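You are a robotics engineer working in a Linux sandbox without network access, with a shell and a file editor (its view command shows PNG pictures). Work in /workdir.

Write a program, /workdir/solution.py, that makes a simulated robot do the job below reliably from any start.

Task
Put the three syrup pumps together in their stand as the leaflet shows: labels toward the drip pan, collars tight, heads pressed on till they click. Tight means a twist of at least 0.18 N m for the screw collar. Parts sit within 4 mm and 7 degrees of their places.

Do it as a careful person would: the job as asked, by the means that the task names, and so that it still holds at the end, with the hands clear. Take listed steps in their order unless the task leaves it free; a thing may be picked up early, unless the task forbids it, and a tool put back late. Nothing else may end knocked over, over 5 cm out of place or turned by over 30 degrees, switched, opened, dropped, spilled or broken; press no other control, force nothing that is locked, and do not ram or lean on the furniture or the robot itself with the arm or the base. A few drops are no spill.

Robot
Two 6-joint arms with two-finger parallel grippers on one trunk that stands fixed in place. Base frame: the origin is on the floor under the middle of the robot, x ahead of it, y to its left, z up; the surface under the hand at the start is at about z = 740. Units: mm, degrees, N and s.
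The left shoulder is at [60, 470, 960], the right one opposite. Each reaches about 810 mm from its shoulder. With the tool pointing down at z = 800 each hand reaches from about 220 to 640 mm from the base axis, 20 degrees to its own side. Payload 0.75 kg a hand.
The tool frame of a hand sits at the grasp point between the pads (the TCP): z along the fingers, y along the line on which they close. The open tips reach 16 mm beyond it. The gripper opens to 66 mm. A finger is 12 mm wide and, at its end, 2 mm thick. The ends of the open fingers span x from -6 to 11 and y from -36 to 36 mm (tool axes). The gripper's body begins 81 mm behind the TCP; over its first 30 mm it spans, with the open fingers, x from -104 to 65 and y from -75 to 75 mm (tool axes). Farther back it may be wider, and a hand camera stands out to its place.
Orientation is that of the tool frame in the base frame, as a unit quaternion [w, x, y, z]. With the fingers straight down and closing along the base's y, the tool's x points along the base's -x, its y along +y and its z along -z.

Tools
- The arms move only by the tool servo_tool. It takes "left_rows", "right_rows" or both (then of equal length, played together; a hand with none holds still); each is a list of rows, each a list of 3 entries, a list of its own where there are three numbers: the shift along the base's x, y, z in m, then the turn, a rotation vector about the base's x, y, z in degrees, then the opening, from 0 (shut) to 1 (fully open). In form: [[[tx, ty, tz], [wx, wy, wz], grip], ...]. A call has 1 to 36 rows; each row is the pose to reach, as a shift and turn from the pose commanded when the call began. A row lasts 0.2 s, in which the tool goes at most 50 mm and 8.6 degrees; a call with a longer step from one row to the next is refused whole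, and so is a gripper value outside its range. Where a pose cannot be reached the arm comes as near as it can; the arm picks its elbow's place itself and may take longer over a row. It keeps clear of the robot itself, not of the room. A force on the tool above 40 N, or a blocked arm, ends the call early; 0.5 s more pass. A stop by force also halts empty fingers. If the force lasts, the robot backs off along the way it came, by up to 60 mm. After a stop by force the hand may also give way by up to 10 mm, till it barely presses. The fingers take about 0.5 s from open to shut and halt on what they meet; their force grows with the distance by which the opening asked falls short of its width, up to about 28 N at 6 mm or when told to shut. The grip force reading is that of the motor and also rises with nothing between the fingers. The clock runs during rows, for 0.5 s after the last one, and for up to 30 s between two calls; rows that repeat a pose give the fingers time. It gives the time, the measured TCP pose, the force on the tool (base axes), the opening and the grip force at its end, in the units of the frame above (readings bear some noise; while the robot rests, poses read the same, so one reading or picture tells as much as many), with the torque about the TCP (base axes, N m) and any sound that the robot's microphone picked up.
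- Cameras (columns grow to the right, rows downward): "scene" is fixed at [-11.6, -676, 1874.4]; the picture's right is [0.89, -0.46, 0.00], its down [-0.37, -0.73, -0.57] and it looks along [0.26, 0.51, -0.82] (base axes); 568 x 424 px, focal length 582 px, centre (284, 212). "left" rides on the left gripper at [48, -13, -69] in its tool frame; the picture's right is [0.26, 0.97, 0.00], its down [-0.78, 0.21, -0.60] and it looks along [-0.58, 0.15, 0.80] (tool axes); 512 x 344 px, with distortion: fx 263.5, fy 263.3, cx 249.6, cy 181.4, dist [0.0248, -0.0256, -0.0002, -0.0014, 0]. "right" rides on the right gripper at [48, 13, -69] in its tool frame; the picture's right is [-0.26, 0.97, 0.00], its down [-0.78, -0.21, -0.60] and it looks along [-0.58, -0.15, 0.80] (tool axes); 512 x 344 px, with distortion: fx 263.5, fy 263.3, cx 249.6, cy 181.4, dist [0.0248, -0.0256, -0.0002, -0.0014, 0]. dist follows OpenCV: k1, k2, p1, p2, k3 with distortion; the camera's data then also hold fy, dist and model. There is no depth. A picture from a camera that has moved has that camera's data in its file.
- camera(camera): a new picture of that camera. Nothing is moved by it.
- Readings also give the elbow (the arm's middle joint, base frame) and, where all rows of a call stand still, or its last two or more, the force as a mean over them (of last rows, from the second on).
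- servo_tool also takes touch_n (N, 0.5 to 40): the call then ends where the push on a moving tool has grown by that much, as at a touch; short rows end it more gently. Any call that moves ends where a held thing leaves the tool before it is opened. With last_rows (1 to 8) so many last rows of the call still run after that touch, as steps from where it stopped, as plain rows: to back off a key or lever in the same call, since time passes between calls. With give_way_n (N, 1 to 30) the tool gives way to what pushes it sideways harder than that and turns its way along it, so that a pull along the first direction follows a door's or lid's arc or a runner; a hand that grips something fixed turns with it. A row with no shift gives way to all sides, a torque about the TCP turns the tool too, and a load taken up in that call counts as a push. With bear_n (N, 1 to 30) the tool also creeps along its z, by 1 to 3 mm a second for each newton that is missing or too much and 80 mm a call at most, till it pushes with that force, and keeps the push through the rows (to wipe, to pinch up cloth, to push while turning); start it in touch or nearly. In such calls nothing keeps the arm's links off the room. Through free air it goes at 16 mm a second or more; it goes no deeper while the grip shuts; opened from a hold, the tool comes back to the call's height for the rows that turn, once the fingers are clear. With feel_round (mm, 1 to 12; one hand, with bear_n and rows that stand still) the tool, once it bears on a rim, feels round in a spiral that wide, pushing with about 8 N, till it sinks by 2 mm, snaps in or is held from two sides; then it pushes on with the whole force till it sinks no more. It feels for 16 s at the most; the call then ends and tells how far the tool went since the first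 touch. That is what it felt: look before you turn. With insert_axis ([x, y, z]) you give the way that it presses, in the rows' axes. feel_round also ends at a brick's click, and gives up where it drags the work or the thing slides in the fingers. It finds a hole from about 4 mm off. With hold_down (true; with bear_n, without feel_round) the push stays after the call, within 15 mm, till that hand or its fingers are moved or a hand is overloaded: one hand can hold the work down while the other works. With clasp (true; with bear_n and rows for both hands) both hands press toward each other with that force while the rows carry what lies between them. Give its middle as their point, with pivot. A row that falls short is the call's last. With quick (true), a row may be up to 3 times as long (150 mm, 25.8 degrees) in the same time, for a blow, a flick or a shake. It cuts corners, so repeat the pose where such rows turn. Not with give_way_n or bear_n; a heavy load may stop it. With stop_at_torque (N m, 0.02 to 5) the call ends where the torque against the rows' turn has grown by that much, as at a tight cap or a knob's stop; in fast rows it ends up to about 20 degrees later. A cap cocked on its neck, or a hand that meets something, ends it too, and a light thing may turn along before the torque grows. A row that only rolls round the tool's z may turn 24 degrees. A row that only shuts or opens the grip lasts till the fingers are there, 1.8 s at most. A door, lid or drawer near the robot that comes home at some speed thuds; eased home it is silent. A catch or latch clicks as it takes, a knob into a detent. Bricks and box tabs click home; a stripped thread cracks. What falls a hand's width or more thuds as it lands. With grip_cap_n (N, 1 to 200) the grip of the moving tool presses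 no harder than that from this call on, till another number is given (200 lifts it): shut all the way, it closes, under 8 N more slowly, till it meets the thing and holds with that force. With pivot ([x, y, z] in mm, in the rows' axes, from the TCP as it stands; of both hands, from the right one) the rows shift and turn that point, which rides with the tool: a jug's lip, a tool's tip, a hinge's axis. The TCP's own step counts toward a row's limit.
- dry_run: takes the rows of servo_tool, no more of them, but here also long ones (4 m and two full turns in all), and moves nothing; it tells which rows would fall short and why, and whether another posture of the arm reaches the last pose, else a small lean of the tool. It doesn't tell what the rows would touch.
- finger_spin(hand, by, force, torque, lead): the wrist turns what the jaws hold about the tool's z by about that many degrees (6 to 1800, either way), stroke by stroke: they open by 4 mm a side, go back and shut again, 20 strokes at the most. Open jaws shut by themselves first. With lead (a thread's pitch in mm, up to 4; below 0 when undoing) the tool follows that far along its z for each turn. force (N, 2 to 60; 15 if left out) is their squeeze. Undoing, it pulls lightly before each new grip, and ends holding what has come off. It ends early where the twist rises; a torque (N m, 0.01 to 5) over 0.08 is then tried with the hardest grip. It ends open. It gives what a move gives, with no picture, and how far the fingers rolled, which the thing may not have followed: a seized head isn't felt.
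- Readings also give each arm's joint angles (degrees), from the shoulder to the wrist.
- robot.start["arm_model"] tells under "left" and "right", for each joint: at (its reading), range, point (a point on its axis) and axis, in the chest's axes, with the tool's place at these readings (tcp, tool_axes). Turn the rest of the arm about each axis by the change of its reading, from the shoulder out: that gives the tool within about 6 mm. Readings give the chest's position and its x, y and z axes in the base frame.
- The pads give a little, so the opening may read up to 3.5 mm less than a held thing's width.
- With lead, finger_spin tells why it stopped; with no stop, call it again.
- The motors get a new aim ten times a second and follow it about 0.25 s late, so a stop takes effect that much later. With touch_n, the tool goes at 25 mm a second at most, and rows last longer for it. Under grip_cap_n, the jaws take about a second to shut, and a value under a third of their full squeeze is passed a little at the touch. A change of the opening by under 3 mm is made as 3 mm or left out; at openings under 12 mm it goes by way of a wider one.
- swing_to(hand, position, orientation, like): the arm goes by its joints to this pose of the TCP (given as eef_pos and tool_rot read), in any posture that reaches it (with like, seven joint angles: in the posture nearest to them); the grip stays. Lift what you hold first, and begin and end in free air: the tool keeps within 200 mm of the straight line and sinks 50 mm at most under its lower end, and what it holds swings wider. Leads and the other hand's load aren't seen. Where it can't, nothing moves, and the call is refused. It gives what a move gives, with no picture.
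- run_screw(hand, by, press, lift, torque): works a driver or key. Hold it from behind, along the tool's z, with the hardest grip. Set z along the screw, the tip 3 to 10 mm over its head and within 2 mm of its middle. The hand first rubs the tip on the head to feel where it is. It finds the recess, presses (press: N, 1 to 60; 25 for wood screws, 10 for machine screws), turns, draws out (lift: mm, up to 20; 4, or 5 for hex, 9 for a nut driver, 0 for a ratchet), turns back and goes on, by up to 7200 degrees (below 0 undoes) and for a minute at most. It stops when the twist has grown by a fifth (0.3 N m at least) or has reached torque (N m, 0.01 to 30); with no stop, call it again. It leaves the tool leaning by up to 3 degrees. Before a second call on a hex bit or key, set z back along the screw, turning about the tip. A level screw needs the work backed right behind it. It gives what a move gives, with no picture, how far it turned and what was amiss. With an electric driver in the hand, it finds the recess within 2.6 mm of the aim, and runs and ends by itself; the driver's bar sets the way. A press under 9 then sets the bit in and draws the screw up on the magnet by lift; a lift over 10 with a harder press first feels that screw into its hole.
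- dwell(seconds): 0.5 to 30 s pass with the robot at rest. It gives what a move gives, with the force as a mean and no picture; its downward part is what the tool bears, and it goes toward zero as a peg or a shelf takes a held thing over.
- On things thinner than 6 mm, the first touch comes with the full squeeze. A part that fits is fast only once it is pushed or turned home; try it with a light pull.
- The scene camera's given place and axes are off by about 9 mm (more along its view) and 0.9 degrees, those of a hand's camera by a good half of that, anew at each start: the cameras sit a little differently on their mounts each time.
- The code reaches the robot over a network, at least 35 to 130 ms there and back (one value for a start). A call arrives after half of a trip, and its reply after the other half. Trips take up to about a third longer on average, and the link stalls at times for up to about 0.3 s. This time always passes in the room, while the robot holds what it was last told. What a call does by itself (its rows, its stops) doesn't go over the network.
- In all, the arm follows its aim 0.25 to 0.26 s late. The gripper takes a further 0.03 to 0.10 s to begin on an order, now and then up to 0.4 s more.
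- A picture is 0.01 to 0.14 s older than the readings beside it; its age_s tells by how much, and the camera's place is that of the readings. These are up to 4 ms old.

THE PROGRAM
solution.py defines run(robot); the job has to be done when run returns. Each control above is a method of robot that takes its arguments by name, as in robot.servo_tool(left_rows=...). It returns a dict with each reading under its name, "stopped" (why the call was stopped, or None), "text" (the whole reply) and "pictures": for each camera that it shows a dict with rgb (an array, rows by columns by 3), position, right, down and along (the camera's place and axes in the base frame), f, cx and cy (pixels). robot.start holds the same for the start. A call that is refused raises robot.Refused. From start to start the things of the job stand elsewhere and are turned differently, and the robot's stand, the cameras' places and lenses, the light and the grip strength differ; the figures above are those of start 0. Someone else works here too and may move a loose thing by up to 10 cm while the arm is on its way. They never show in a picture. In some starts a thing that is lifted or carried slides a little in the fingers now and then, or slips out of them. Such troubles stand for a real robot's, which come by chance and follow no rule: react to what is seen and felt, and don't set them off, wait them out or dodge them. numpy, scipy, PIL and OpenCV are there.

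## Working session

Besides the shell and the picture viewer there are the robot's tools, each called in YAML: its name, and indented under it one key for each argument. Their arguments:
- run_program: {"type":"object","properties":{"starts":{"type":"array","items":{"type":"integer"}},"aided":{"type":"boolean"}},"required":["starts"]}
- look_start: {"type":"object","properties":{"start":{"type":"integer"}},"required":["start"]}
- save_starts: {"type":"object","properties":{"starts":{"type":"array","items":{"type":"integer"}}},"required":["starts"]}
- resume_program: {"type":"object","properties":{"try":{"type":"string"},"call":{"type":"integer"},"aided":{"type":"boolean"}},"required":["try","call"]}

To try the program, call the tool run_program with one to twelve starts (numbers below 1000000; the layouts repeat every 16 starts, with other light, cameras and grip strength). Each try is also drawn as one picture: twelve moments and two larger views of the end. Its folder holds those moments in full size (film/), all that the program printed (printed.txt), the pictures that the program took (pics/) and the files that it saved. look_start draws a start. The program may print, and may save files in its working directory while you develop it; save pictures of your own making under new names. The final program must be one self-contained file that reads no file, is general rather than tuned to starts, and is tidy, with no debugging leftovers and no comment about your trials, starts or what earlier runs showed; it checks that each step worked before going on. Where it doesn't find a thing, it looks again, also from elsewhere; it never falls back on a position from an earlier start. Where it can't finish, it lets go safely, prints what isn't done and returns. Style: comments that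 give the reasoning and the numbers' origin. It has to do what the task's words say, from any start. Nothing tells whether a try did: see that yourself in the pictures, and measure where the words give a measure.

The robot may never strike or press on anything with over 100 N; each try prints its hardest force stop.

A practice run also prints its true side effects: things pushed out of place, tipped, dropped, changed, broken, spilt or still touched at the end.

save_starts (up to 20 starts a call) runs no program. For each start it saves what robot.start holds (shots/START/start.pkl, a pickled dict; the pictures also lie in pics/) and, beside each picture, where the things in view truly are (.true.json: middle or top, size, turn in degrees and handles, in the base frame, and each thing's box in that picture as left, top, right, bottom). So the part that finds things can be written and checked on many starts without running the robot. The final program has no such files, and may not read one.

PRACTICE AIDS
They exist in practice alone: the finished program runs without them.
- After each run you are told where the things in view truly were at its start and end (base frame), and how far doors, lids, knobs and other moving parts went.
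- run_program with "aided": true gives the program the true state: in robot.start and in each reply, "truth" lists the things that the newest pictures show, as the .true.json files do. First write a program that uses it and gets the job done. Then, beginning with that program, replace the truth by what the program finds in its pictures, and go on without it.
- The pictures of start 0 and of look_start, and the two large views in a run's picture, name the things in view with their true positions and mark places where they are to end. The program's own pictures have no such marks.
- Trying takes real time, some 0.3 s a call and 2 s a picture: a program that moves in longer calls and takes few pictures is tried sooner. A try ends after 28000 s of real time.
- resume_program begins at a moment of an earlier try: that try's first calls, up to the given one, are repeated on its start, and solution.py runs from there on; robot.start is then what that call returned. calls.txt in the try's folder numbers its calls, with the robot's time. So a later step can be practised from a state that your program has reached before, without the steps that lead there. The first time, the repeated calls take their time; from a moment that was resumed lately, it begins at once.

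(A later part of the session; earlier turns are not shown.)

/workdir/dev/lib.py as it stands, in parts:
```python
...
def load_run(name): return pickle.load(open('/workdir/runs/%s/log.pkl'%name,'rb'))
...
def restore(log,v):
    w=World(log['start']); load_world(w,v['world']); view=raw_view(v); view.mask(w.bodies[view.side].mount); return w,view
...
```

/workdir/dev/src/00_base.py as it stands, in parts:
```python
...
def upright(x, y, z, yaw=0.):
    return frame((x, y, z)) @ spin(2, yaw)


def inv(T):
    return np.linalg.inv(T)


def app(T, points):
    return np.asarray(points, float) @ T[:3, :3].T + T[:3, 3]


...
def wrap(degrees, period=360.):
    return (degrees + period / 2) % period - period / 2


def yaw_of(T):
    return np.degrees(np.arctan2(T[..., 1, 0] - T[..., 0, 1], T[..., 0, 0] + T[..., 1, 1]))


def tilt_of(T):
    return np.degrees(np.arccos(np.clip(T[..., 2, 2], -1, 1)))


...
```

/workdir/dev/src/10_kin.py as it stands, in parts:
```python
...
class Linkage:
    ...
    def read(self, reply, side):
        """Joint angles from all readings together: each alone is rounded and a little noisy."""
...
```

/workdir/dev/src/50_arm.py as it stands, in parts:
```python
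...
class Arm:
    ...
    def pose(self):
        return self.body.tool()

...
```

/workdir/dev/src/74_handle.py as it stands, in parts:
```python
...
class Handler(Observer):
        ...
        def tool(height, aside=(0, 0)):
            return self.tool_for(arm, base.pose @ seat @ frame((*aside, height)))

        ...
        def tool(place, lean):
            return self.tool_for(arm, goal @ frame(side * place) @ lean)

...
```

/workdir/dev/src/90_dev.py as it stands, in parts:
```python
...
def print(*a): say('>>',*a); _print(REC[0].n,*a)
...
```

```bash
cd /workdir/dev; cat tr.sh; ./tr.sh 029_start18 845 1060 | cut -c1-200
```

```text
#!/bin/bash
# tr.sh RUN from to [all]
awk -v a=$2 -v b=$3 '$1>=a && $1<=b' /workdir/runs/$1/trace.txt | grep -vE "${4:-^$}" | grep -vE 'checkpoint|reach_for|^ *[0-9]+ +-> True|^ *[0-9]+ +inspect' | sed -E 's/ +/ /g' | cut -c1-150
 847 settle <372 102 903 y19 t148> -> False
 848 height head10 -> 6.28
 848 press right pump14 <0 0 98 y0 t0>
 848 height head10 -> 6.28
 851 !! ['heard: snap'] None
 851 let_go right pump14 <0 0 98 y0 t0>
 856 see 161 r pump11:0.96 hone5:0.85 must6:0.99 coll12:0.86 coll15:0.77
 858 see 162 r mola7:0.91 coll15:0.98
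 858 measure head10 [0.95] True [-0. -0.2 0.2 0.5 0.9 -0.4] 
 858 tie head10 [0.24 0.2 1. 0.38] 
 858 STEP mustard head t=1778
 858 fit head pump11 [<0 0 98 y0 t0>]
 858 plan head13 -> [inf left 0 0]
 858 >> trying again: the head seems out of reach
 858 withdraw
 863 see 163 r 
 865 see 164 r 
 865 measure stand0 [0.82 0.82] True [ 0.2 -0.3 -0.1 0. -0.2 -0.1] firm
 867 see 165 r 
 869 see 166 r 
 869 measure head16 [0.88 0.88] True [-0. 0.3 -0. -0.1 0.1 0.1] firm
 869 plan head16 -> [3.98 right 313 0]
 869 take right head16 313
 871 see 167 r pan3:0.59? head16:0.90
 873 see 168 r pan3:0.55? head16:0.92
 878 !! [] stopped in row 6 (right hand): the force on the tool passed its limit at 40 N (the readings are from after the stop); the commanded pose is
 878 >> trying again: stopped in row 6 (right hand): the force on the tool passed its limit at 40 N (the readings are from after the stop); the comman
 878 withdraw
 883 see 169 r 
 885 see 170 r 
 885 measure stand0 [0.84 0.84] True [ 0.8 -1. -0.1 0. -0.1 -0.1] firm
 887 see 171 r 
 889 see 172 r 
 889 measure head16 [0.86 0.86] True [-0.3 -0.2 0. -0. -0. -0.6] firm
 889 plan head13 -> [inf left 0 0]
 889 unblock head13 [<372 24 870 y87 t0>] 30.40
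 889 slide rack2 [ 19.94 -34.67 0. ]
 889 take right rack2 16
 891 see 173 r rack2:1.24
 893 see 174 r rack2:1.20
 896 settle <575 -176 840 y87 t160> -> True
 899 let_go right
 904 see 175 r 
 906 see 176 r 
 906 measure rack2 [0.91 0.96] True [-0.2 0.8 -0.5 -0. -0. -0. ] firm
 906 -> [ 19.94 -34.67 0. ]
 906 plan head13 -> [19.92 right 820 <497 -200 749 y-149 t0>]
 906 take right head13 820
 908 see 177 r rack2:1.13 head13:0.96
 910 see 178 r rack2:1.05 head13:0.92
 917 settle <600 -36 774 y40 t142> -> False
 921 see 179 r rack2:0.78 head13*:1.01
 921 put_down right <497 -200 749 y-149 t0>
 923 see 180 r rack2:0.74 head13*:1.02
 925 let_go right
 930 see 181 r rack2:0.46?
 932 see 182 r stan0:0.83
 932 measure head13 [0.9 0.89] True [ 0.8 1.2 2. 0.1 -0.2 0.1] firm
 932 plan head13 -> [2.46 right 150 0]
 932 take right head13 150
 934 see 183 r rack2:1.03 head13:0.96 head16:0.81
 936 see 184 r rack2:1.03 head13:0.96 head16:0.96
 938 settle <502 -201 769 y-23 t168> -> True
 942 see 185 r rack2:0.96 head13*:0.97 head16:0.84
 942 insert right pump11 <0 0 98 y0 t0>
 946 see 186 r pan3:0.89 grat4:0.73 hone5:0.99 must6:0.86 mola7:0.58? head10:0.97 head13*:0.92 coll12:1.05 coll15:0.98
 948 see 187 r stan0:0.99 pan3:0.90 grat4:0.59? hone5:1.01 must6:0.95 mola7:0.60? head10:0.99 head13*:0.94 coll12:0.91 coll15:0.91
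 951 settle <369 21 903 y-140 t167> -> True
 952 height head13 -> 7.26
 952 press right pump11 <0 0 98 y0 t0>
 952 height head13 -> 7.26
 955 !! ['heard: snap'] None
 955 let_go right pump11 <0 0 98 y0 t0>
 960 see 188 r pump8:1.18 hone5:0.98 coll9:1.07 coll12:0.77
 962 see 189 r pump8:0.82 hone5:0.62? must6:0.69 coll9:0.98 coll12:0.88
 962 measure head13 [0.82 0.85] True [ 0.2 -0.2 -0.5 -3.4 -0.1 -0.7] 
 962 tie head13 [0.33 0.46 3.42 0.74] 
 962 STEP honey head t=1984
 962 fit head pump8 [<0 0 98 y0 t0>]
 962 plan head16 -> [1.71 right 312 0]
 962 take right head16 312
 964 see 190 r head16:0.85
 966 see 191 r head16:0.90
 973 !! [] stopped in row 6 (right hand): the force on the tool passed its limit at 41 N (the readings are from after the stop); the commanded pose is
 973 >> trying again: stopped in row 6 (right hand): the force on the tool passed its limit at 41 N (the readings are from after the stop); the comman
 973 withdraw
 978 see 192 r 
 980 see 193 r head16:0.53?
 980 measure stand0 [0.73 0.75] False [0. 0. 0. 0. 0. 0.] firm
 982 see 194 r 
 982 measure stand0 [0.8 0.8] True [ 0.4 0.1 -0. 0.1 -0.1 -0. ] firm
 984 see 195 r 
 986 see 196 r 
 986 measure head16 [0.85 0.86] True [-0.7 0.5 0.2 -0. 0. -0.6] firm
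 986 plan head16 -> [1.85 right 312 0]
 986 take right head16 312
 988 see 197 r head16:0.86
 990 see 198 r head16:0.93
 997 !! [] stopped in row 6 (right hand): the force on the tool passed its limit at 46 N (the readings are from after the stop); the commanded pose is
 997 >> trying again: stopped in row 6 (right hand): the force on the tool passed its limit at 46 N (the readings are from after the stop); the comman
 997 withdraw
1002 see 199 r 
1004 see 200 r 
1004 measure stand0 [0.62 0.62] False [0. 0. 0. 0. 0. 0.] firm
1005 !! ['heard: pop'] None
1007 see 201 r 
1007 measure stand0 [0.61 0.61] False [0. 0. 0. 0. 0. 0.] firm
1007 -> False
1007 >> the stand has been moved
1007 seek stand0
1024 discover [stand0] [6] [[ 113.68 -264.18] [692.13 314.27]] [740.00 750.00]
1024 find stand 0.92<408 33 749 y87 t0> 0.92<408 33 749 y87 t0> 0.75<347 36 750 y-92 t0> 0.70<406 35 749 y-92 t1> 0.68<412 111 749 y87 t0>
1026 see 208 r 
1028 see 209 r 
1028 measure head16 [0.88 0.88] True [-0.4 0.3 0.3 -0. 0. -0.6] firm
1028 plan head16 -> [1.99 right 312 0]
1028 take right head16 312
1030 see 210 r head16:0.88
1032 see 211 r head16:0.90
1039 !! [] stopped in row 6 (right hand): the force on the tool passed its limit at 40 N (the readings are from after the stop); the commanded pose is
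1039 >> trying again: stopped in row 6 (right hand): the force on the tool passed its limit at 40 N (the readings are from after the stop); the comman
1039 withdraw
1044 see 212 r 
1046 see 213 r 
1046 measure stand0 [0.64 0.65] False [0. 0. 0. 0. 0. 0.] firm
1048 see 214 r 
1048 measure stand0 [0.72 0.71] False [0. 0. 0. 0. 0. 0.] firm
1048 -> False
1048 >> the stand has been moved
1048 seek stand0
```

View /workdir/runs/029_start21/film.png

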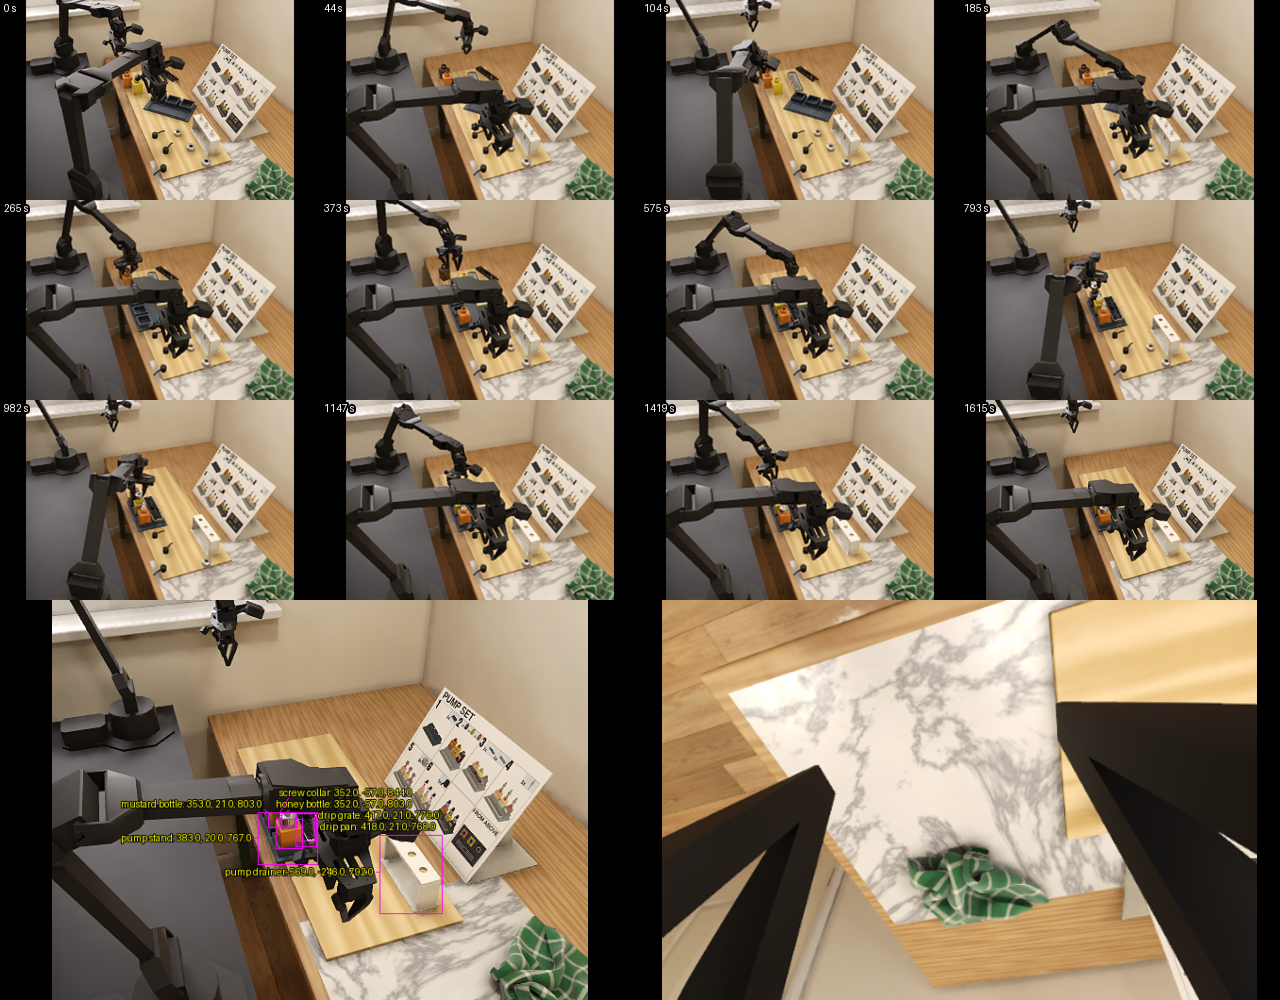

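```bash
cd /workdir/dev; cat cp.py cmp.py; cat > u21.py <<'E'
# u21.py RUN from to : sent moves
exec(open('/workdir/dev/lib.py').read())
log=load_run(sys.argv[1]); a,b=int(sys.argv[2]),int(sys.argv[3])
v=[v for v in log['views'] if v['n']<=b][-1]; w,_=restore(log,v)
for n,side,aim,q,width,f,m,st in log['sent']:
    if a<=n<=b:
        B=w.bodies[side]; T=B.tool(q); print(n,side[0],'q',q.round(0),'tcp',T[:3,3].round(1),'tilt %.0f'%(180-tilt_of(T)),'lag',(B.tool(aim)[:3,3]-T[:3,3]).round(1),'w',width,'F',f,(st or '')[:40])
for t in w.things: print(t.name,t.pose[:3,3].round(1),round(yaw_of(t.pose),1),round(tilt_of(t.pose),1),'L'*t.lost+'f'*t.firm,end=' | ')
E
python u21.py 029_start18 990 1007
```

```text
# cp.py RUN k: estimates at the k-th checkpoint against the truth
exec(open('/workdir/dev/lib.py').read())
def report(w,truth):
    out=[]
    for t in w.things:
        if t.lost: out.append('%s LOST'%t.name); continue
        if t.kind=='pump': continue
        c=app(t.pose,t.shape.middle if t.kind!='head' else (0,-20,11))
        c2=[(norm(x['centre']-c),x) for x in truth if (KIND.get(x['name'])==t.kind or t.name in x['name'])]
        if not c2: continue
        x=min(c2,key=lambda p:p[0])[1]; d=c-x['centre']
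        out.append('%s%s(%.0f %.0f %.0f|%.0f/%d)'%(t.name[:4],'' if t.firm else '~',*d,tilt_of(t.pose),x['tilt']))
    return ' '.join(out)
if __name__=='__main__':
  for r in sys.argv[2:]:
    log=load_run(r); n=sorted(log['cp'])[int(sys.argv[1])]; H=job_at(r,n)
    th={}
    for v in log['views']:
        if v['n']<=n:
            for t in v['truth']: th[t['name'],tuple(t['centre'])]=t
    print(r,n,report(H.world,list(th.values())))
# cmp.py RUN from,to [kinds]: estimate after each view against truth, both relative to the stand
exec(open('/workdir/dev/lib.py').read())
log=load_run(sys.argv[1]); V=log['views']; a,b=map(int,sys.argv[2].split(',')); kinds=sys.argv[3].split(',')
st=None
for i,v in enumerate(V[:b+1]):
    st=next((t for t in v['truth'] if t['name']=='pump stand'),st)
    if i<a: continue
    w,view=restore(log,v); f=w.see(view); S=upright(*st['centre'][:2],750,st['yaw']); out=[]
    for t in w.things:
        if t in f and (t.name in kinds or t.kind in kinds):
            T=inv(w.things[0].pose)@w.where(t); c=app(T,t.shape.middle)
            c2=[(norm(app(inv(S),x['centre'])-c),x) for x in v['truth'] if (KIND.get(x['name'])==t.kind or t.name in x['name'])]
            if not c2: continue
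            x=min(c2,key=lambda p:p[0])[1]; d=c-app(inv(S),x['centre'])
            out.append('%s%d%s g%.2f d%s yaw%+.0f tilt %.1f/%d %s'%(t.name,w.things.index(t),'*'*bool(t.holder),f[t].grade,np.round(d,1),wrap(yaw_of(T)-x['yaw']+st['yaw'],90),tilt_of(T),x['tilt'],np.round(np.degrees(T[:2,2]),1)))
    print(i,v['n'],view.side[0],' | '.join(out))
991 r q [ 27.  28. 112.   1.  40. -34.] tcp [ 408.6 -296.1  767.1] tilt 0 lag [-3.  -0.6 -3. ] w 40.0 F [0.0, -0.4, 2.0] 
992 r q [ 27.  28. 112.   1.  39. -33.] tcp [ 411.1 -294.   766.1] tilt 1 lag [-4.1 -5.4 -8.1] w 40.6 F [-1.7, 1.6, 11.4] 
993 r q [ 27.  28. 112.   1.  39. -34.] tcp [ 410.9 -293.7  765.8] tilt 1 lag [ -6.3  -7.3 -12.1] w 40.3 F [-1.4, 0.9, 20.0] 
994 r q [ 27.  28. 112.   1.  39. -34.] tcp [ 411.  -293.7  766.2] tilt 1 lag [ -8.4  -8.8 -16.2] w 40.3 F [-4.8, -1.2, 24.6] 
995 r q [ 27.  28. 112.   1.  39. -34.] tcp [ 410.9 -293.7  766.1] tilt 1 lag [-10.5 -10.3 -20.4] w 40.3 F [-6.3, -1.1, 28.9] 
996 r q [ 27.  28. 112.   1.  39. -34.] tcp [ 411.3 -293.7  765.9] tilt 1 lag [-13.  -11.9 -24.2] w 40.6 F [-4.2, -0.8, 36.6] 
997 r q [ 27.  28. 112.   1.  39. -34.] tcp [ 410.7 -293.5  766. ] tilt 1 lag [-14.7 -13.6 -28. ] w 40.0 F [-0.1, -0.4, 0.6] stopped in row 6 (right hand): the force
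998 l q [  2. -15. 109.  -1.  90.   2.] tcp [ 336.6  478.3 1040.5] tilt 2 lag [ 4.7 -6.8 -0.9] w 65.9 F [-0.3, -0.3, 0.2] 
999 r q [ 27.  28. 112.   1.  39. -34.] tcp [ 412.3 -294.1  766.6] tilt 1 lag [-1.6  0.6 -0.6] w 53.8 F [0.9, 0.3, 1.1] 
1000 r q [ 27.  25. 112.   1.  45. -35.] tcp [ 404.4 -300.2  790.5] tilt 2 lag [3.4 0.8 6.7] w 54.1 F [0.9, 0.9, -3.0] 
1001 r q [58. 36. 67.  3. 66. 77.] tcp [355.3   1.9 898.5] tilt 11 lag [-23.9  12.7 -12.7] w 64.0 F [-4.0, -14.6, 14.7] 
1003 r q [ 50.  45.  51.  31.  73. 142.] tcp [375.4  43.8 926.4] tilt 32 lag [ 39.8 -33.1 -29.7] w 63.0 F [-9.5, -0.3, 20.9] 
1005 r q [ 76.  46.  51. -26.  85.  79.] tcp [288.4  41.  910.1] tilt 27 lag [-6.   0.1 15.5] w 65.9 F [4.3, 12.5, -0.1] 
1006 r q [ 79.  49.  60. -34.  76.  78.] tcp [276.2  40.5 846.9] tilt 34 lag [-5.5  0.4  0.5] w 65.9 F [0.7, 2.6, 2.1] 
stand [402.9  25.1 750.1] 89.2 0.1 f | board [489.5 116.6 749.6] -0.4 0.0  | rack [ 597.4 -178.7  750.3] 88.6 0.3 f | pan [439.2  24.  757.8] 89.0 0.6 f | grate [439.3  22.1 761.9] -91.5 1.3 f | honey [372.  -53.  758.5] 89.1 0.4 f | mustard [372.8  26.1 759.3] 87.5 0.7 f | molasses [373.9 103.3 758.4] 89.1 0.1 f | pump [371.5 -53.5 772.6] 89.6 0.5 f | collar [372. -53. 835.] 89.1 0.2 f | head [373.7 103.  870.3] 88.7 0.8 f | pump [372.3  26.2 772.5] 87.5 0.8 f | collar [372.4  25.3 835.6] 87.5 0.4 f | head [372.7  25.  870.1] 87.2 0.1 f | pump [373.9 103.1 772.4] 89.1 0.1 f | collar [374.5 103.3 835. ] 89.3 0.9 f | head [ 407.  -299.1  739.8] 117.7 0.1 f | 
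```

```bash
cd /workdir/dev; ./tr.sh 029_start24 690 860 | cut -c1-200
```

```text
 690 >> twist 0.08 [0.15 0.23 0.28]
 694 see 135 l pump8:1.20 pump11:0.90 hone5:1.08
 696 see 136 l stan0:0.83 pump8:1.09 pump11:0.92 hone5:0.89 must6:0.45? mola7:0.56? coll12:1.08
 696 measure collar15 [1.01] True [-0.6 -0.6 -3.5 -0.9 -1.3 -0.9] 
 696 tie collar15 [0.78 1.53 1.62 0. ] 
 696 STEP molasses head t=1544
 696 fit head pump14 [<0 0 98 y0 t0>]
 696 plan head13 -> [4.08 right 176 0]
 696 take right head13 176
 700 see 137 r stan0:0.92 head10:0.86 head13:0.14?
 700 >> trying again: the head is not where it was
 700 withdraw
 705 see 138 r 
 708 see 139 l 
 708 measure stand0 [0.74 0.73] False [0. 0. 0. 0. 0. 0.] firm
 710 see 140 l head13:0.33?
 710 measure stand0 [0.79 0.79] True [-0.2 -0.1 -0. 0.2 0. 0.1] firm
 712 see 141 l head10:1.01
 714 see 142 l stan0:0.95 pan3:1.05 grat4:0.75
 714 measure head13 [0.22 0.94] True [ 16.4 -26. -0.3 0.1 0.1 -15.1] firm
 714 plan head10 -> [8.40 right 312 <320 -88 749 y59 t0>]
 714 take right head10 312
 718 see 143 r head10:0.93 head13:0.91 head16:0.65?
 720 see 144 r head10:0.92 head13:0.93
 722 settle <362 -164 770 y173 t179> -> True
 726 see 145 r head10*:1.01 head13:0.95
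 726 put_down right <320 -88 749 y59 t0>
 728 see 146 r stan0:0.64? pan3:0.63? grat4:0.93 head10*:0.99 head13:0.99
 730 let_go right
 735 see 147 r stan0:0.98 pan3:1.05 grat4:0.44? hone5:1.09 head13:0.98
 737 see 148 r grat4:0.52? pump8:1.10 coll15:1.06
 737 measure head10 [0.91 0.91] True [-1.2 0.5 0.9 -0.3 0.3 -1.6] firm
 737 plan head10 -> [1.70 left 194 0]
 737 take left head10 194
 740 see 149 l stan0:1.07 pan3:0.98 grat4:1.01 head10:0.97 head13:1.01
 742 see 150 l stan0:1.06 pan3:0.86 grat4:1.12 head10:1.00
 745 settle <321 -86 771 y-55 t159> -> True
 749 see 151 l stan0:1.07 pan3:1.03 grat4:1.10 head10*:0.97
 749 insert left pump14 <0 0 98 y0 t0>
 751 see 152 l stan0:0.93 pump11:1.08 pump14:1.25 must6:0.55? mola7:0.67 head10*:1.01 coll9:0.98 coll12:1.06 coll15:0.83
 753 see 153 l stan0:1.03 pump11:1.12 pump14:1.21 must6:0.61? mola7:0.57? head10*:0.97 coll9:1.01 coll12:1.02
 755 settle <433 61 902 y-95 t160> -> True
 756 height head10 -> 5.91
 756 press left pump14 <0 0 98 y0 t0>
 756 height head10 -> 5.91
 757 !! ['heard: snap'] None
 757 let_go left pump14 <0 0 98 y0 t0>
 762 see 154 l pump8:1.10 pump11:0.90 mola7:0.81 head16:0.61? coll9:1.09 coll12:1.13 coll15:1.06
 764 see 155 l coll9:1.00
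 764 measure head10 [0.94 0.94] True [ 0.3 -0.2 -0.7 -0.6 -0.4 0. ] 
 764 tie head10 [0.33 0.64 0.71 0.06] 
 764 STEP mustard head t=1696
 764 fit head pump11 [<0 0 98 y0 t0>]
 764 plan head13 -> [2.92 right 74 0]
 764 take right head13 74
 767 see 156 r head13:0.92
 769 see 157 r head13:0.97
 774 settle <319 -189 771 y-110 t160> -> True
 778 see 158 r head13*:1.02
 778 insert right pump11 <0 0 98 y0 t0>
 781 see 159 r stan0:1.00 pump8:1.32 pump11:0.85 mola7:0.61? head10:1.01 head13*:0.97 coll9:1.14 coll12:1.19 coll15:1.17
 783 see 160 r stan0:0.92 pump8:1.05 pump11:0.71 hone5:0.80 must6:0.29? mola7:0.55? head10:0.97 head13*:1.01 coll9:1.15 coll12:1.01 coll15:0.90
 786 settle <355 48 905 y93 t160> -> True
 787 height head13 -> 6.86
 787 press right pump11 <0 0 98 y0 t0>
 787 height head13 -> 6.86
 789 !! ['heard: snap'] None
 789 let_go right pump11 <0 0 98 y0 t0>
 794 see 161 r pump8:1.14 hone5:0.78 head10:1.03 coll12:0.93 coll15:0.92
 796 see 162 r must6:0.82 coll12:1.00
 796 measure head13 [0.77 0.76] True [ 0.8 -0.6 0. -6.6 -2.3 -0.7] 
 796 tie head13 [0.98 0.02 6.95 0.6 ] 
 796 STEP honey head t=1762
 796 fit head pump8 [<0 0 98 y0 t0>]
 796 plan head16 -> [1.61 right 49 0]
 796 take right head16 49
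 799 see 163 r head16:0.90
 801 see 164 r head16:0.94
 803 settle <357 -409 761 y-126 t170> -> True
 807 see 165 r head16*:1.02
 807 insert right pump8 <0 0 98 y0 t0>
 810 see 166 r stan0:0.78 pan3:1.13 grat4:1.12 pump8:1.21 hone5:1.06 must6:0.95 mola7:0.56? head10:1.03 head13:0.96 head16*:1.01 coll9:1.15 coll12:1.0
 812 see 167 r stan0:0.86 pan3:1.13 grat4:1.12 pump8:1.28 hone5:0.79 must6:0.98 mola7:0.58? head10:1.03 head13:0.94 head16*:1.00 coll9:1.12 coll12:1.1
 814 settle <279 34 902 y86 t169> -> True
 815 height head16 -> 7.61
 817 see 168 r stan0:0.89 pan3:1.13 grat4:0.96 pump8:1.37 hone5:0.83 must6:0.97 mola7:0.51? head10:1.02 head13:0.94 head16*:1.01 coll9:1.13 coll12:1.0
 819 settle <279 34 902 y88 t169> -> True
 820 height head16 -> 6.95
 820 press right pump8 <0 0 98 y0 t0>
 820 height head16 -> 6.95
 822 !! ['heard: snap'] None
 822 let_go right pump8 <0 0 98 y0 t0>
 827 see 169 r hone5:0.69 head10:0.96 head13:0.60? coll15:1.01
 829 see 170 r hone5:0.48? coll15:0.94
 829 measure head16 [0.85 0.85] True [ 1.1 0.8 -1.1 1.4 -3.4 0.6] 
 829 tie head16 [1.38 1.05 3.66 0.59] 
 829 review
 831 see 171 r grat4:0.57? head13:0.91 head16:0.91 coll15:1.00
 833 see 172 r grat4:0.62? head10:1.02 head13:0.97
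 835 see 173 r head10:0.82 head13:0.91 coll9:1.05
 835 STEP honey bottle t=1839
 835 fit honey stand0 [<-78 30 8 y0 t0>]
 835 find_label honey5
 835 tie honey5 [0.55 0.77 0.58 0.18] [ 27.35 -23.07 -9.71 -7.37]
 835 STEP mustard bottle t=1839
 835 fit mustard stand0 [<0 30 8 y0 t0>]
 835 find_label mustard6
 835 tie mustard6 [0.81 0.78 0.29 1.29] [ 42.81 -9.33 -10.25 -28.39]
 835 STEP molasses bottle t=1839
 835 fit molasses stand0 [<78 30 8 y0 t0>]
 835 find_label molasses7
 835 misfit molasses7 [1.43 0.18 0.78 6.98]
 835 plan molasses7 -> [3.67 left 505 0]
 835 take left molasses7 505
 839 see 174 l stan0:0.90 pan3:1.09 grat4:1.12 mola7:0.64? head10:0.98 coll9:1.09
 841 see 175 l stan0:0.86 pan3:1.05 grat4:1.12 mola7:0.63? head10:0.98 coll9:1.14
 841 >> trying again: the molasses is not where it was
 841 withdraw
 846 see 176 l 
 849 see 177 r 
 849 measure stand0 [0.85 0.85] True [0.1 0.2 0.1 0. 0. 0.1] firm
 849 find_label molasses7
 849 misfit molasses7 [1.68 0.1 0.81 7.15]
 849 plan molasses7 -> [3.62 left 505 0]
 849 take left molasses7 505
 852 see 178 l stan0:0.93 pan3:1.09 grat4:1.10 mola7:0.61? head10:0.97 coll9:1.06
 854 see 179 l stan0:0.89 pan3:1.08 grat4:1.13 mola7:0.68 head10:0.98 coll9:1.07
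 856 settle <435 61 847 y-18 t170> -> True
 858 >> trying again: the fingers did not close on the molasses
 858 withdraw
```

```bash
cd /workdir/dev; for s in 16 17 18 19 20 21 23 24 26 27 29 30; do echo "== $s: $(grep -E ' tie ' ../runs/029_start$s/trace.txt | head -14 | sed -E 's/ +/ /g; s/ *[0-9]+ tie //; s/\] \[.*/]/' | tr '\n' ' ')"; echo "   2nd: $(grep -E ' tie ' ../runs/029_start$s/trace.txt | tail -n +15 | sed -E 's/ +/ /g; s/ *[0-9]+ tie //; s/\] \[.*/]/' | tr '\n' ' ')"; done | cut -c1-520
```

```text
== 16: honey5 [1.01 0.49 0.37 0.16] mustard6 [0.22 1.11 0.17 0.85] molasses7 [1.13 0.11 0.47 0.08] pan3 [1. 0.52 2.26 0.26]  grate4 [1.86 0.31 0.29 0.1 ]  pump14 [0.95 0.52 0.22 0. ]  pump11 [1.32 0.93 0.48 0. ]  pump8 [0.99 0.41 0.15 0. ]  collar15 [0.88 0.49 1.12 0. ]  collar15 [0.46 0.13 2.12 0. ]  collar12 [0.29 0.85 1.34 0. ]  collar12 [1.06 1.18 1.66 0. ]  collar9 [0.33 0.67 1.17 0. ]  collar9 [1.6 0.04 0.84 0. ]  
   2nd: head16 [0.43 0.42 1.9 0.92]  head10 [0.46 0.83 2.48 0.18]  head13 [0.66 0.21 1.68 1.63]  honey5 [0.75 0.35 1.25 1.38] mustard6 [0.63 0.68 0.47 0.68] molasses7 [0.13 0.35 0.08 0.15] pan3 [0.32 0.09 0.06 0.28]  grate4 [1.91 0.05 0.55 0.09]  pump14 [0.53 0.31 0.23 0. ]  pump11 [1.07 0.6 0.33 0. ]  pump8 [0.36 0.39 0.3 0. ]  head16 [0.12 0.05 0.74 0.61]  head10 [0.24 0.27 0.73 0.78]  head13 [0.35 0.21 0.92 1.99]  
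== 17: molasses7 [2.17 0.74 1.22 0.22] mustard6 [0.74 0.7 0.19 1.04] honey5 [0.86 0.71 0.3 0.01] pan3 [0.17 0.4 1.01 0.31]  grate4 [1.38 0.1 1.64 0.41]  pump14 [0.31 0.3 0.5 0. ]  pump11 [0.61 0.74 0.6 0. ]  pump8 [0.85 1.35 0.53 0. ]  collar12 [1.19 0.71 1.43 0. ]  collar12 [0.87 0.22 2.84 0. ]  collar9 [0.8 1.41 1.75 0. ]  collar9 [1.84 0.43 2.68 0. ]  collar15 [0.5 1.07 2.43 0. ]  collar15 [0.87 0.99 3.07 0. ]  
   2nd: head13 [1.7 1.04 1.72 1.03]  head16 [0.58 0.28 1.17 0.48]  head10 [0.98 0.66 3.7 2.41]  molasses7 [0.84 0.63 0.38 1.39] mustard6 [1.06 0.59 1.16 0.35] honey5 [0.15 0.63 0.58 0.34] pan3 [0.35 0.07 0.32 0.48]  grate4 [1.65 0.55 0.67 0.19]  pump14 [0.52 0.34 0.17 0. ]  pump11 [0.76 0.34 0.15 0. ]  pump8 [0.18 0.54 0.08 0. ]  head13 [0.58 0.22 1.09 0.53]  head16 [0.28 0.33 0.25 0.34]  head10 [0.34 0.45 1.31 1.45]  
== 18: honey5 [0.43 0.54 0.34 0.01] mustard6 [0.9 0.64 0.68 0.31] molasses7 [0.93 0.38 0.48 0.92] pan3 [0.61 0.73 1.41 0.15]  grate4 [1.82 0.09 0.5 0.36]  pump14 [0.71 0.7 0.71 0. ]  pump11 [1.37 1.03 0.7 0. ]  pump8 [1.07 0.5 0.1 0. ]  collar15 [0.42 0.75 1.76 0. ]  collar15 [0.92 0.38 1.51 0. ]  collar12 [0.31 1.44 2.2 0. ]  collar12 [0.44 1.31 2.99 0. ]  collar9 [1.11 0.58 2.51 0. ]  collar9 [0.38 1.17 2.07 0. ]  
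   2nd: head10 [0.24 0.2 1. 0.38]  head13 [0.33 0.46 3.42 0.74]  
== 19: molasses7 [0.73 0.06 0.37 2.51] mustard6 [1.03 0.88 0.33 0.9 ] honey5 [1.27 1.41 1.2 0.06] pan3 [0.68 0.7 0.08 0.14]  grate4 [1.18 0.2 0.79 0.06]  pump14 [0.1 0.39 0.61 0. ]  pump11 [1.01 0.02 0.7 0. ]  pump8 [1.71 0.28 0.46 0. ]  collar12 [0.8 1.47 0.61 0. ]  collar12 [1.84 0.42 2.43 0. ]  collar9 [0.4 1.54 1.82 0. ]  collar9 [0.95 1.76 1.82 0. ]  collar15 [1.96 0.03 0.21 0. ]  collar15 [0.95 0.25 2.07 0. ]  
   2nd: head13 [1.61 0.25 1.81 0.59]  head10 [0.42 0.23 1.53 0.07]  head16 [1.67 0.82 1.52 0.24]  molasses7 [1.11 0.44 0.68 0.11] mustard6 [0.65 0.8 0.49 1.28] honey5 [0.07 0.46 0.28 0.29] pan3 [1.21 0.61 0.68 0.11]  grate4 [1.4 0. 0.72 0.49]  pump14 [0.92 0.1 0.42 0. ]  pump11 [0.35 0.19 0.23 0. ]  pump8 [1.11 0.31 0.16 0. ]  head13 [0.79 0.45 1.26 0.61]  head10 [0.11 0.12 0.88 0.18]  head16 [0.76 0.14 0.82 0.53]  
== 20: honey5 [0.45 0.48 0.05 0.77] mustard6 [0.73 0.42 0.19 0.02] molasses7 [0.56 0.16 0.36 0.79] pan3 [1.18 0.38 1.33 0.21]  grate4 [0.66 0.68 0.56 0.55]  pump14 [0.99 0.18 0.43 0. ]  pump11 [1.04 0.66 0.11 0. ]  pump8 [0.15 0.62 0.19 0. ]  collar15 [0.91 0.24 1.98 0. ]  collar15 [0.92 0.14 2. 0. ]  collar9 [0.46 1.19 1.77 0. ]  collar9 [0.56 1.37 2.05 0. ]  collar12 [0.64 1.33 1.36 0. ]  collar12 [0.58 1.54 1.6 0. ]  
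   2nd: head13 [0.22 0.15 1.27 0.94]  head16 [0.52 0.94 3.94 1.79]  head10 [0.39 0.02 2.58 0.72]  honey5 [0.24 0.42 0.26 1.63] mustard6 [0.71 0.89 0.91 0.71] molasses7 [0.47 0.06 0.06 0.46] pan3 [0.26 0.23 0.83 0.1 ]  grate4 [1.33 0.05 0.95 0.17]  pump14 [0.32 0.44 0.27 0. ]  pump11 [0.33 0.77 0.23 0. ]  pump8 [0.58 0.57 0.12 0. ]  head13 [0.12 0.07 1.3 0.05]  head16 [0.24 0.28 1.57 1.27]  head10 [0.26 0.12 0.19 0.53]  
== 21: honey5 [0.45 0.35 0.25 1.85] mustard6 [0.48 0.58 0.42 1.01] molasses7 [0.83 0.29 0.04 1.4 ] pan3 [0.66 0.24 0.4 0.01]  grate4 [1.7 0.09 0.79 0.53]  pump14 [1.4 0.45 0.54 0. ]  pump11 [1.33 0.73 0.76 0. ]  pump8 [2.08 0.59 0.34 0. ]  collar15 [1.27 0.75 0.95 0. ]  collar15 [1.24 0.48 1.04 0. ]  collar12 [1. 0.93 2.82 0. ]  collar12 [0.84 1.2 1.43 0. ]  collar9 [0.17 0.59 0.76 0. ]  collar9 [1.14 1.49 1.71 0. ]  
   2nd: head10 [0.69 0.04 1.63 1.26]  head13 [1.42 0.09 4.84 0.75]  head16 [1.09 0.21 5.71 0.48]  honey5 [1.77 0.66 1.15 0.34] mustard6 [0.85 1.08 0.86 0.49] molasses7 [1.19 0.1 0.3 0.64] pan3 [1.01 0.02 0.25 0.07]  grate4 [1.1 1.39 1.03 0.08]  pump14 [0.32 0.53 0.12 0. ]  pump11 [0.3 0.97 0.3 0. ]  pump8 [1.85 0.35 0.81 0. ]  head10 [0.15 0.31 0.43 1.84]  head13 [0.41 0.05 1.17 1.5 ]  head16 [0.43 0.2 2.85 0.2 ]  
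== 23: honey5 [1.16 0.25 0.16 0.33] mustard6 [0.22 0.3 0.39 0.63] molasses7 [0.93 0.27 0.33 0.57] pan3 [1.94 1.51 1.62 0.33]  grate4 [0.77 0.33 0.56 0.48]  pump14 [1.55 0.76 0.52 0. ]  pump11 [0.67 0.28 0.55 0. ]  pump8 [1.81 0.11 0.13 0. ]  collar9 [0.45 0.71 1.29 0. ]  collar9 [0.76 1.59 2.1 0. ]  collar15 [0.87 0.85 2.36 0. ]  collar15 [1.75 0.49 1.6 0. ]  collar12 [0.61 0.42 1.51 0. ]  collar12 [0.33 0.99 1.67 0. ]  
   2nd: head16 [0.77 0.58 1.51 0.13]  head13 [0.24 0.07 4.47 1.2 ]  head10 [0.27 0.38 1.93 0.23]  honey5 [0.7 0.41 0.62 1.44] mustard6 [0.98 0.57 0.18 0.5 ] molasses7 [0.6 0.41 0.19 0.9 ] pan3 [0.3 0.08 0.22 0.28]  grate4 [0.21 0.22 0.73 0.44]  pump14 [0.88 0.54 0.22 0. ]  pump11 [0.9 0.24 0.09 0. ]  pump8 [1.25 0.29 0.02 0. ]  head16 [0.06 0.04 0.7 0.06]  head13 [0.12 0.31 1.63 1.08]  head10 [0.39 0.52 0.79 0.42]  
== 24: honey5 [0.41 0.21 0.38 0.95] mustard6 [0.82 0.72 0.6 0.31] molasses7 [1.06 0.4 0.59 0.59] pan3 [0.76 0.3 0.59 0.05]  grate4 [1.48 0.05 0.6 0.07]  pump14 [0.48 0.46 0.54 0. ]  pump11 [1.8 0.79 0.99 0. ]  pump8 [0.98 0.79 0.74 0. ]  collar9 [1.12 0.08 2.37 0. ]  collar9 [0.81 1.18 3.03 0. ]  collar12 [0.52 1.34 2.47 0. ]  collar12 [1.08 0.46 2.22 0. ]  collar15 [0.55 0.71 2.76 0. ]  collar15 [0.78 1.53 1.62 0. ]  
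   2nd: head10 [0.33 0.64 0.71 0.06]  head13 [0.98 0.02 6.95 0.6 ]  head16 [1.38 1.05 3.66 0.59]  honey5 [0.55 0.77 0.58 0.18] mustard6 [0.81 0.78 0.29 1.29] pan3 [0.4 0.07 0.07 0.43]  
== 26: honey5 [0.81 0. 0.61 0.38] mustard6 [1.71 0.24 0.88 0.31] molasses7 [0.19 0.03 0.11 1.23] pan3 [0.36 0.26 0.27 0.32]  grate4 [1.42 0.2 1.1 0.1 ]  pump14 [0.27 0.73 0.34 0. ]  pump11 [2. 0.54 0.88 0. ]  pump8 [1.01 0.03 0.13 0. ]  collar12 [0.75 1.27 2.68 0. ]  collar12 [0.65 0.7 1.51 0. ]  collar15 [0.53 1.24 1.81 0. ]  collar15 [1.3 1.15 3.34 0. ]  collar9 [0.37 0.91 1.65 0. ]  collar9 [0.79 1.2 1.47 0. ]  
   2nd: head13 [0.87 0.3 1.97 1.04]  head10 [0.88 0.81 1.22 0.87]  head16 [0.47 1.59 3.94 1.68]  honey5 [0.09 0.38 0.32 1.51] mustard6 [1.27 1.01 0.77 0.28] molasses7 [0.77 0.69 0.26 1.08] pan3 [0.48 0.02 0.56 0.13]  grate4 [0.37 0.83 1.34 0.39]  pump14 [0.32 0.55 0.23 0. ]  pump11 [0.42 0.9 0.12 0. ]  pump8 [0.72 0.25 0.16 0. ]  head13 [0.31 0.03 0.74 1.36]  head10 [0.38 0.13 0.7 0.06]  head16 [0.27 0.22 1.06 1.81]  
== 27: molasses7 [0.7 0.04 0.7 0.2 ] mustard6 [0.49 0.6 0.3 0.01] honey5 [1.06 0.23 0.32 0.47] pan3 [1.72 2.16 1.54 0.69]  grate4 [0.6 0.07 0.44 0.4 ]  pump14 [0.59 0.65 0.45 0. ]  pump11 [0.89 0.39 1.25 0. ]  pump8 [1.37 0.34 0.47 0. ]  collar9 [0.09 0.25 3.02 0. ]  collar9 [0.48 0.38 3.39 0. ]  collar15 [0.44 0.9 1.15 0. ]  collar15 [0.88 0.26 0.67 0. ]  collar12 [0.68 0.25 0.54 0. ]  collar12 [0.79 0.79 2.08 0. ]  
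   2nd: head16 [0.45 0.46 2.53 0.21]  head13 [0.22 0.2 4.44 0.16]  head10 [0.88 0.38 2.07 2.15]  molasses7 [0.26 1.3 0.56 2.99] mustard6 [0.36 0.81 0.69 0.61] honey5 [1.09 0.24 0.29 2.15] pan3 [0.52 0.32 0.22 0.24]  grate4 [0.13 0.28 0.5 0.05]  pump14 [0.54 0.24 0.19 0. ]  pump11 [0.1 0.46 0.14 0. ]  pump8 [0.55 0.32 0.13 0. ]  head16 [0.28 0.49 1.75 0.39]  head13 [0.17 0.11 2.11 0.17]  head10 [0.28 0.78 0.54 2.53]  
== 29: honey5 [0.32 0.54 0.11 0.84] mustard6 [0.8 1.05 0.42 0.06] molasses7 [0.68 0.55 0.4 0.96] pan3 [0.74 0.09 0.77 0.08]  grate4 [1.3 0.13 0.98 0.32]  pump14 [0.38 0.1 0.5 0. ]  pump11 [0.76 0.82 0.57 0. ]  pump8 [0.95 0.18 0.35 0. ]  collar9 [0.03 0.52 1.31 0. ]  collar9 [0.2 0.44 2.22 0. ]  collar12 [0.24 0.78 1.99 0. ]  collar12 [0.65 0.61 1.76 0. ]  collar15 [0.22 0.52 1.84 0. ]  collar15 [0.92 0.9 2.81 0. ]  
   2nd: head16 [0.33 0.32 1.03 0.02]  head10 [0.88 1.26 0.72 1.34]  head13 [0.45 0.85 0.66 0.9 ]  honey5 [0.97 0.19 0.18 0.18] mustard6 [0.42 0.68 0.13 1.4 ] molasses7 [1.09 0.03 0.15 0.91] pan3 [0.87 0.04 0.14 0.07]  grate4 [0.83 0.23 0.51 0.05]  pump14 [0.54 0.33 0.09 0. ]  pump11 [0.45 0.52 0.21 0. ]  pump8 [0.94 0.13 0.18 0. ]  head16 [0.5 0.36 0.31 1.9 ]  head10 [0.51 0.47 0.33 1.94]  head13 [0.41 0.26 0.11 1.33]  
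== 30: honey5 [0.73 0.34 0.2 0.7 ] mustard6 [0.63 0.36 0.34 0.8 ] molasses7 [0.79 0.16 0.28 0.58] pan3 [0.23 0.21 1.37 0.56]  grate4 [0.35 0.03 1.02 0.16]  pump14 [0.41 0.44 0.25 0. ]  pump11 [0.84 0.16 0.82 0. ]  pump8 [1.92 0.83 0.76 0. ]  collar12 [0.23 0.38 1.87 0. ]  collar12 [0.81 0.02 1.89 0. ]  collar15 [1.15 0.01 1.95 0. ]  collar15 [0.63 0.28 2.59 0. ]  collar9 [0.52 0.64 2.01 0. ]  collar9 [0.58 0.9 1.3 0. ]  
   2nd: head13 [0.42 0.16 0.91 0.5 ]  head16 [0.89 0.24 2.46 0.94]  head10 [0.58 0.07 2.59 0.43]  honey5 [0.08 0.44 0.11 1.49] mustard6 [0.74 0.56 0.09 0.77] molasses7 [0.17 0.24 0.47 0.17] pan3 [0.42 0.01 0.31 0.26]  grate4 [0.3 0.22 0.51 0.19]  pump14 [0.63 0.48 0.11 0. ]  pump11 [0.75 0.59 0.04 0. ]  pump8 [1.14 0.47 0.21 0. ]  head13 [0.41 0.04 0.51 0.22]  head16 [0.71 0.02 0.38 0.64]  head10 [0.48 0.04 1.39 0.7 ]  
```

```bash
cd /workdir/dev; ls ../runs/029_start21 ../runs/029_start21/film; cat > fin.py <<'E'
# fin.py RUN...: last seen truth in the stand's frame
exec(open('/workdir/dev/lib.py').read())
for r in sys.argv[1:]:
    log=load_run(r); V=log['views']; st=None; last={}
    for v in V[-8:]:
        st=next((t for t in v['truth'] if t['name']=='pump stand'),st)
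    S=upright(*st['centre'][:2],750,st['yaw'])
    for v in V[-8:]:
        for t in v['truth']:
            c=app(inv(S),t['centre'])
            if abs(c[0])<120 and abs(c[1])<70 and t['name']!='pump stand' and 'board' not in t['name']: last[t['name'],round(c[0]/78)]=(c,wrap(t['yaw']-st['yaw'],180),t['tilt'],t['foot_top_z'])
    print(r,' '.join('%s%+d(%.0f %.0f %.0f y%.0f t%d)'%(k[0].split()[-1][:4],k[1],*(c-[78*k[1],0,0]),y*(k[0].split()[-1] not in('collar','pump')),t) for k,(c,y,t,f) in sorted(last.items(),key=lambda x:(x[0][0].split()[-1],x[0][1]))))
E
python fin.py $(ls ../runs | grep 029_)
```

```text
../runs/029_start21:
calls.txt
film
film.png
log.pkl
pics
printed.txt
solution.py
trace.txt

../runs/029_start21/film:
00_0s.png
01_44s.png
02_104s.png
03_185s.png
04_265s.png
05_373s.png
06_575s.png
07_793s.png
08_982s.png
09_1147s.png
10_1419s.png
11_1615s.png
029_start16 bott-1(-0 30 53 y0 t0) bott+0(-0 31 53 y-1 t0) bott+1(1 31 53 y-1 t0) coll-1(-0 30 94 y0 t0) coll+0(-0 31 94 y-0 t0) coll+1(1 31 94 y0 t0) grat+0(2 -36 26 y0 t0) head-1(-2 10 130 y-3 t3) head+0(-0 10 130 y-2 t1) head+1(-0 11 130 y0 t1) pan+0(0 -35 18 y0 t0) pump-1(-1 30 76 y0 t0) pump+0(-0 30 76 y0 t0) pump+1(-0 31 76 y-0 t0)
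029_start17 bott-1(-0 31 53 y0 t0) bott+0(0 30 53 y0 t0) bott+1(0 30 53 y-1 t0) coll-1(-0 31 94 y0 t0) coll+0(0 30 94 y-0 t0) coll+1(0 30 94 y-0 t0) grat+0(1 -35 26 y0 t0) head-1(-2 10 130 y-1 t1) head+0(-2 11 130 y-2 t1) head+1(-1 10 130 y-2 t1) pan+0(-0 -36 18 y0 t0) pump-1(-2 30 76 y0 t0) pump+0(-1 31 76 y-0 t0) pump+1(-1 30 76 y-0 t0)
029_start18 bott-1(-1 30 53 y0 t0) bott+0(-1 30 53 y0 t0) bott+1(-1 29 53 y0 t0) coll-1(-1 30 94 y0 t0) coll+0(-1 30 94 y-0 t0) coll+1(-1 29 94 y-0 t0) grat+0(-2 -36 26 y-1 t0) head+1(-2 10 130 y0 t1) pan+0(-0 -37 18 y0 t0) pump-1(-1 29 76 y0 t0) pump+0(-1 30 76 y0 t0) pump+1(-1 30 76 y-0 t0)
029_start19 bott-1(-0 30 53 y0 t0) bott+0(0 29 53 y-1 t0) bott+1(-0 30 53 y0 t0) coll-1(-0 30 94 y-0 t0) coll+0(0 29 94 y-0 t0) coll+1(-0 30 94 y-0 t0) grat+0(2 -38 26 y0 t0) head-1(0 11 130 y-1 t1) head+0(1 10 130 y-1 t0) head+1(1 11 130 y0 t1) pan+0(-0 -37 18 y0 t0) pump-1(-0 31 76 y0 t0) pump+0(1 30 76 y0 t0) pump+1(1 30 76 y0 t0)
029_start20 bott-1(0 30 53 y0 t0) bott+0(0 29 53 y0 t0) bott+1(-1 30 53 y0 t0) coll-1(0 30 94 y-0 t0) coll+0(0 29 94 y-0 t0) coll+1(-1 30 94 y-0 t0) grat+0(-0 -36 26 y0 t0) head-1(-1 10 130 y0 t1) head+0(-0 8 130 y0 t1) head+1(-0 9 130 y0 t1) pan+0(1 -37 18 y0 t0) pump-1(-1 30 76 y0 t0) pump+0(-0 28 76 y0 t0) pump+1(0 29 76 y0 t0)
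029_start21 bott-1(0 30 53 y0 t0) bott+0(0 30 53 y0 t0) bott+1(-1 30 53 y0 t0) coll-1(0 30 94 y0 t0) coll+0(0 30 94 y-0 t0) coll+1(-1 30 94 y-0 t0) grat+0(2 -34 26 y0 t0) head-1(1 11 132 y0 t5) head+0(-0 9 131 y-2 t1) head+1(-1 9 130 y-2 t0) pan+0(2 -35 18 y0 t0) pump-1(0 30 76 y0 t0) pump+0(0 29 76 y0 t0) pump+1(-1 29 76 y0 t0)
029_start23 bott-1(-0 30 53 y-1 t0) bott+0(-0 31 53 y-1 t0) bott+1(-0 31 53 y0 t0) coll-1(-0 30 94 y0 t0) coll+0(-0 31 94 y0 t0) coll+1(-0 31 94 y0 t0) grat+0(0 -35 26 y-1 t0) head-1(-2 9 131 y-1 t2) head+0(-2 10 130 y0 t3) head+1(-1 11 130 y0 t1) pan+0(0 -35 18 y0 t0) pump-1(-0 29 76 y0 t0) pump+0(-0 30 76 y0 t0) pump+1(-0 31 76 y0 t0)
029_start24 bott-1(-0 29 53 y-1 t0) bott+0(0 29 53 y0 t0) bott+1(0 30 53 y0 t0) coll-1(-0 29 94 y0 t0) coll+0(0 29 94 y0 t0) coll+1(0 30 94 y0 t0) grat+0(1 -36 50 y1 t1) head-1(0 9 130 y1 t0) head+0(1 9 130 y0 t0) head+1(4 11 130 y9 t0) pan+0(-0 -36 18 y1 t0) pump-1(-0 28 76 y-0 t0) pump+0(1 29 76 y-0 t0) pump+1(1 30 76 y0 t0)
029_start26 bott-1(-1 30 53 y0 t0) bott+0(-1 30 53 y0 t0) bott+1(-1 31 53 y-1 t0) coll-1(-1 30 94 y0 t0) coll+0(-1 30 94 y0 t0) coll+1(-1 31 94 y-0 t0) grat+0(0 -36 26 y0 t0) head-1(-1 10 131 y1 t1) head+0(-1 9 130 y1 t1) head+1(-1 10 130 y-2 t0) pan+0(0 -36 18 y0 t0) pump-1(-1 30 76 y0 t0) pump+0(-1 29 76 y-0 t0) pump+1(-1 30 76 y-0 t0)
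029_start27 bott-1(1 30 53 y0 t0) bott+0(0 30 53 y0 t0) bott+1(0 31 53 y-1 t0) coll-1(1 30 94 y-0 t0) coll+0(0 30 94 y-0 t0) coll+1(0 31 94 y-0 t0) grat+0(-1 -36 26 y0 t0) head-1(-2 11 130 y-3 t2) head+0(-1 11 131 y-1 t3) head+1(-2 11 130 y-5 t1) pan+0(-1 -36 18 y0 t0) pump-1(-1 30 76 y-0 t0) pump+0(-0 31 76 y0 t0) pump+1(-1 30 76 y0 t0)
029_start29 bott-1(0 30 53 y1 t0) bott+0(0 30 53 y0 t0) bott+1(-1 31 53 y0 t0) coll-1(0 30 94 y0 t0) coll+0(0 30 94 y0 t0) coll+1(-1 31 94 y0 t0) grat+0(-0 -35 26 y0 t0) head-1(-2 10 130 y-1 t0) head+0(-1 11 130 y-3 t1) head+1(-1 11 130 y-2 t1) pan+0(-0 -37 18 y0 t0) pump-1(-1 29 76 y-0 t0) pump+0(0 31 76 y-0 t0) pump+1(-2 31 76 y-0 t0)
029_start30 bott-1(0 30 53 y0 t0) bott+0(0 29 53 y-1 t0) bott+1(0 29 53 y0 t0) coll-1(0 30 94 y0 t0) coll+0(0 29 94 y-0 t0) coll+1(0 29 94 y0 t0) grat+0(-0 -36 26 y-1 t0) head-1(-1 10 131 y-1 t2) head+0(-1 8 130 y-1 t1) head+1(0 7 130 y0 t1) pan+0(-0 -36 18 y-1 t0) pump-1(-1 29 76 y0 t0) pump+0(-0 28 76 y0 t0) pump+1(0 28 76 y0 t0)
```

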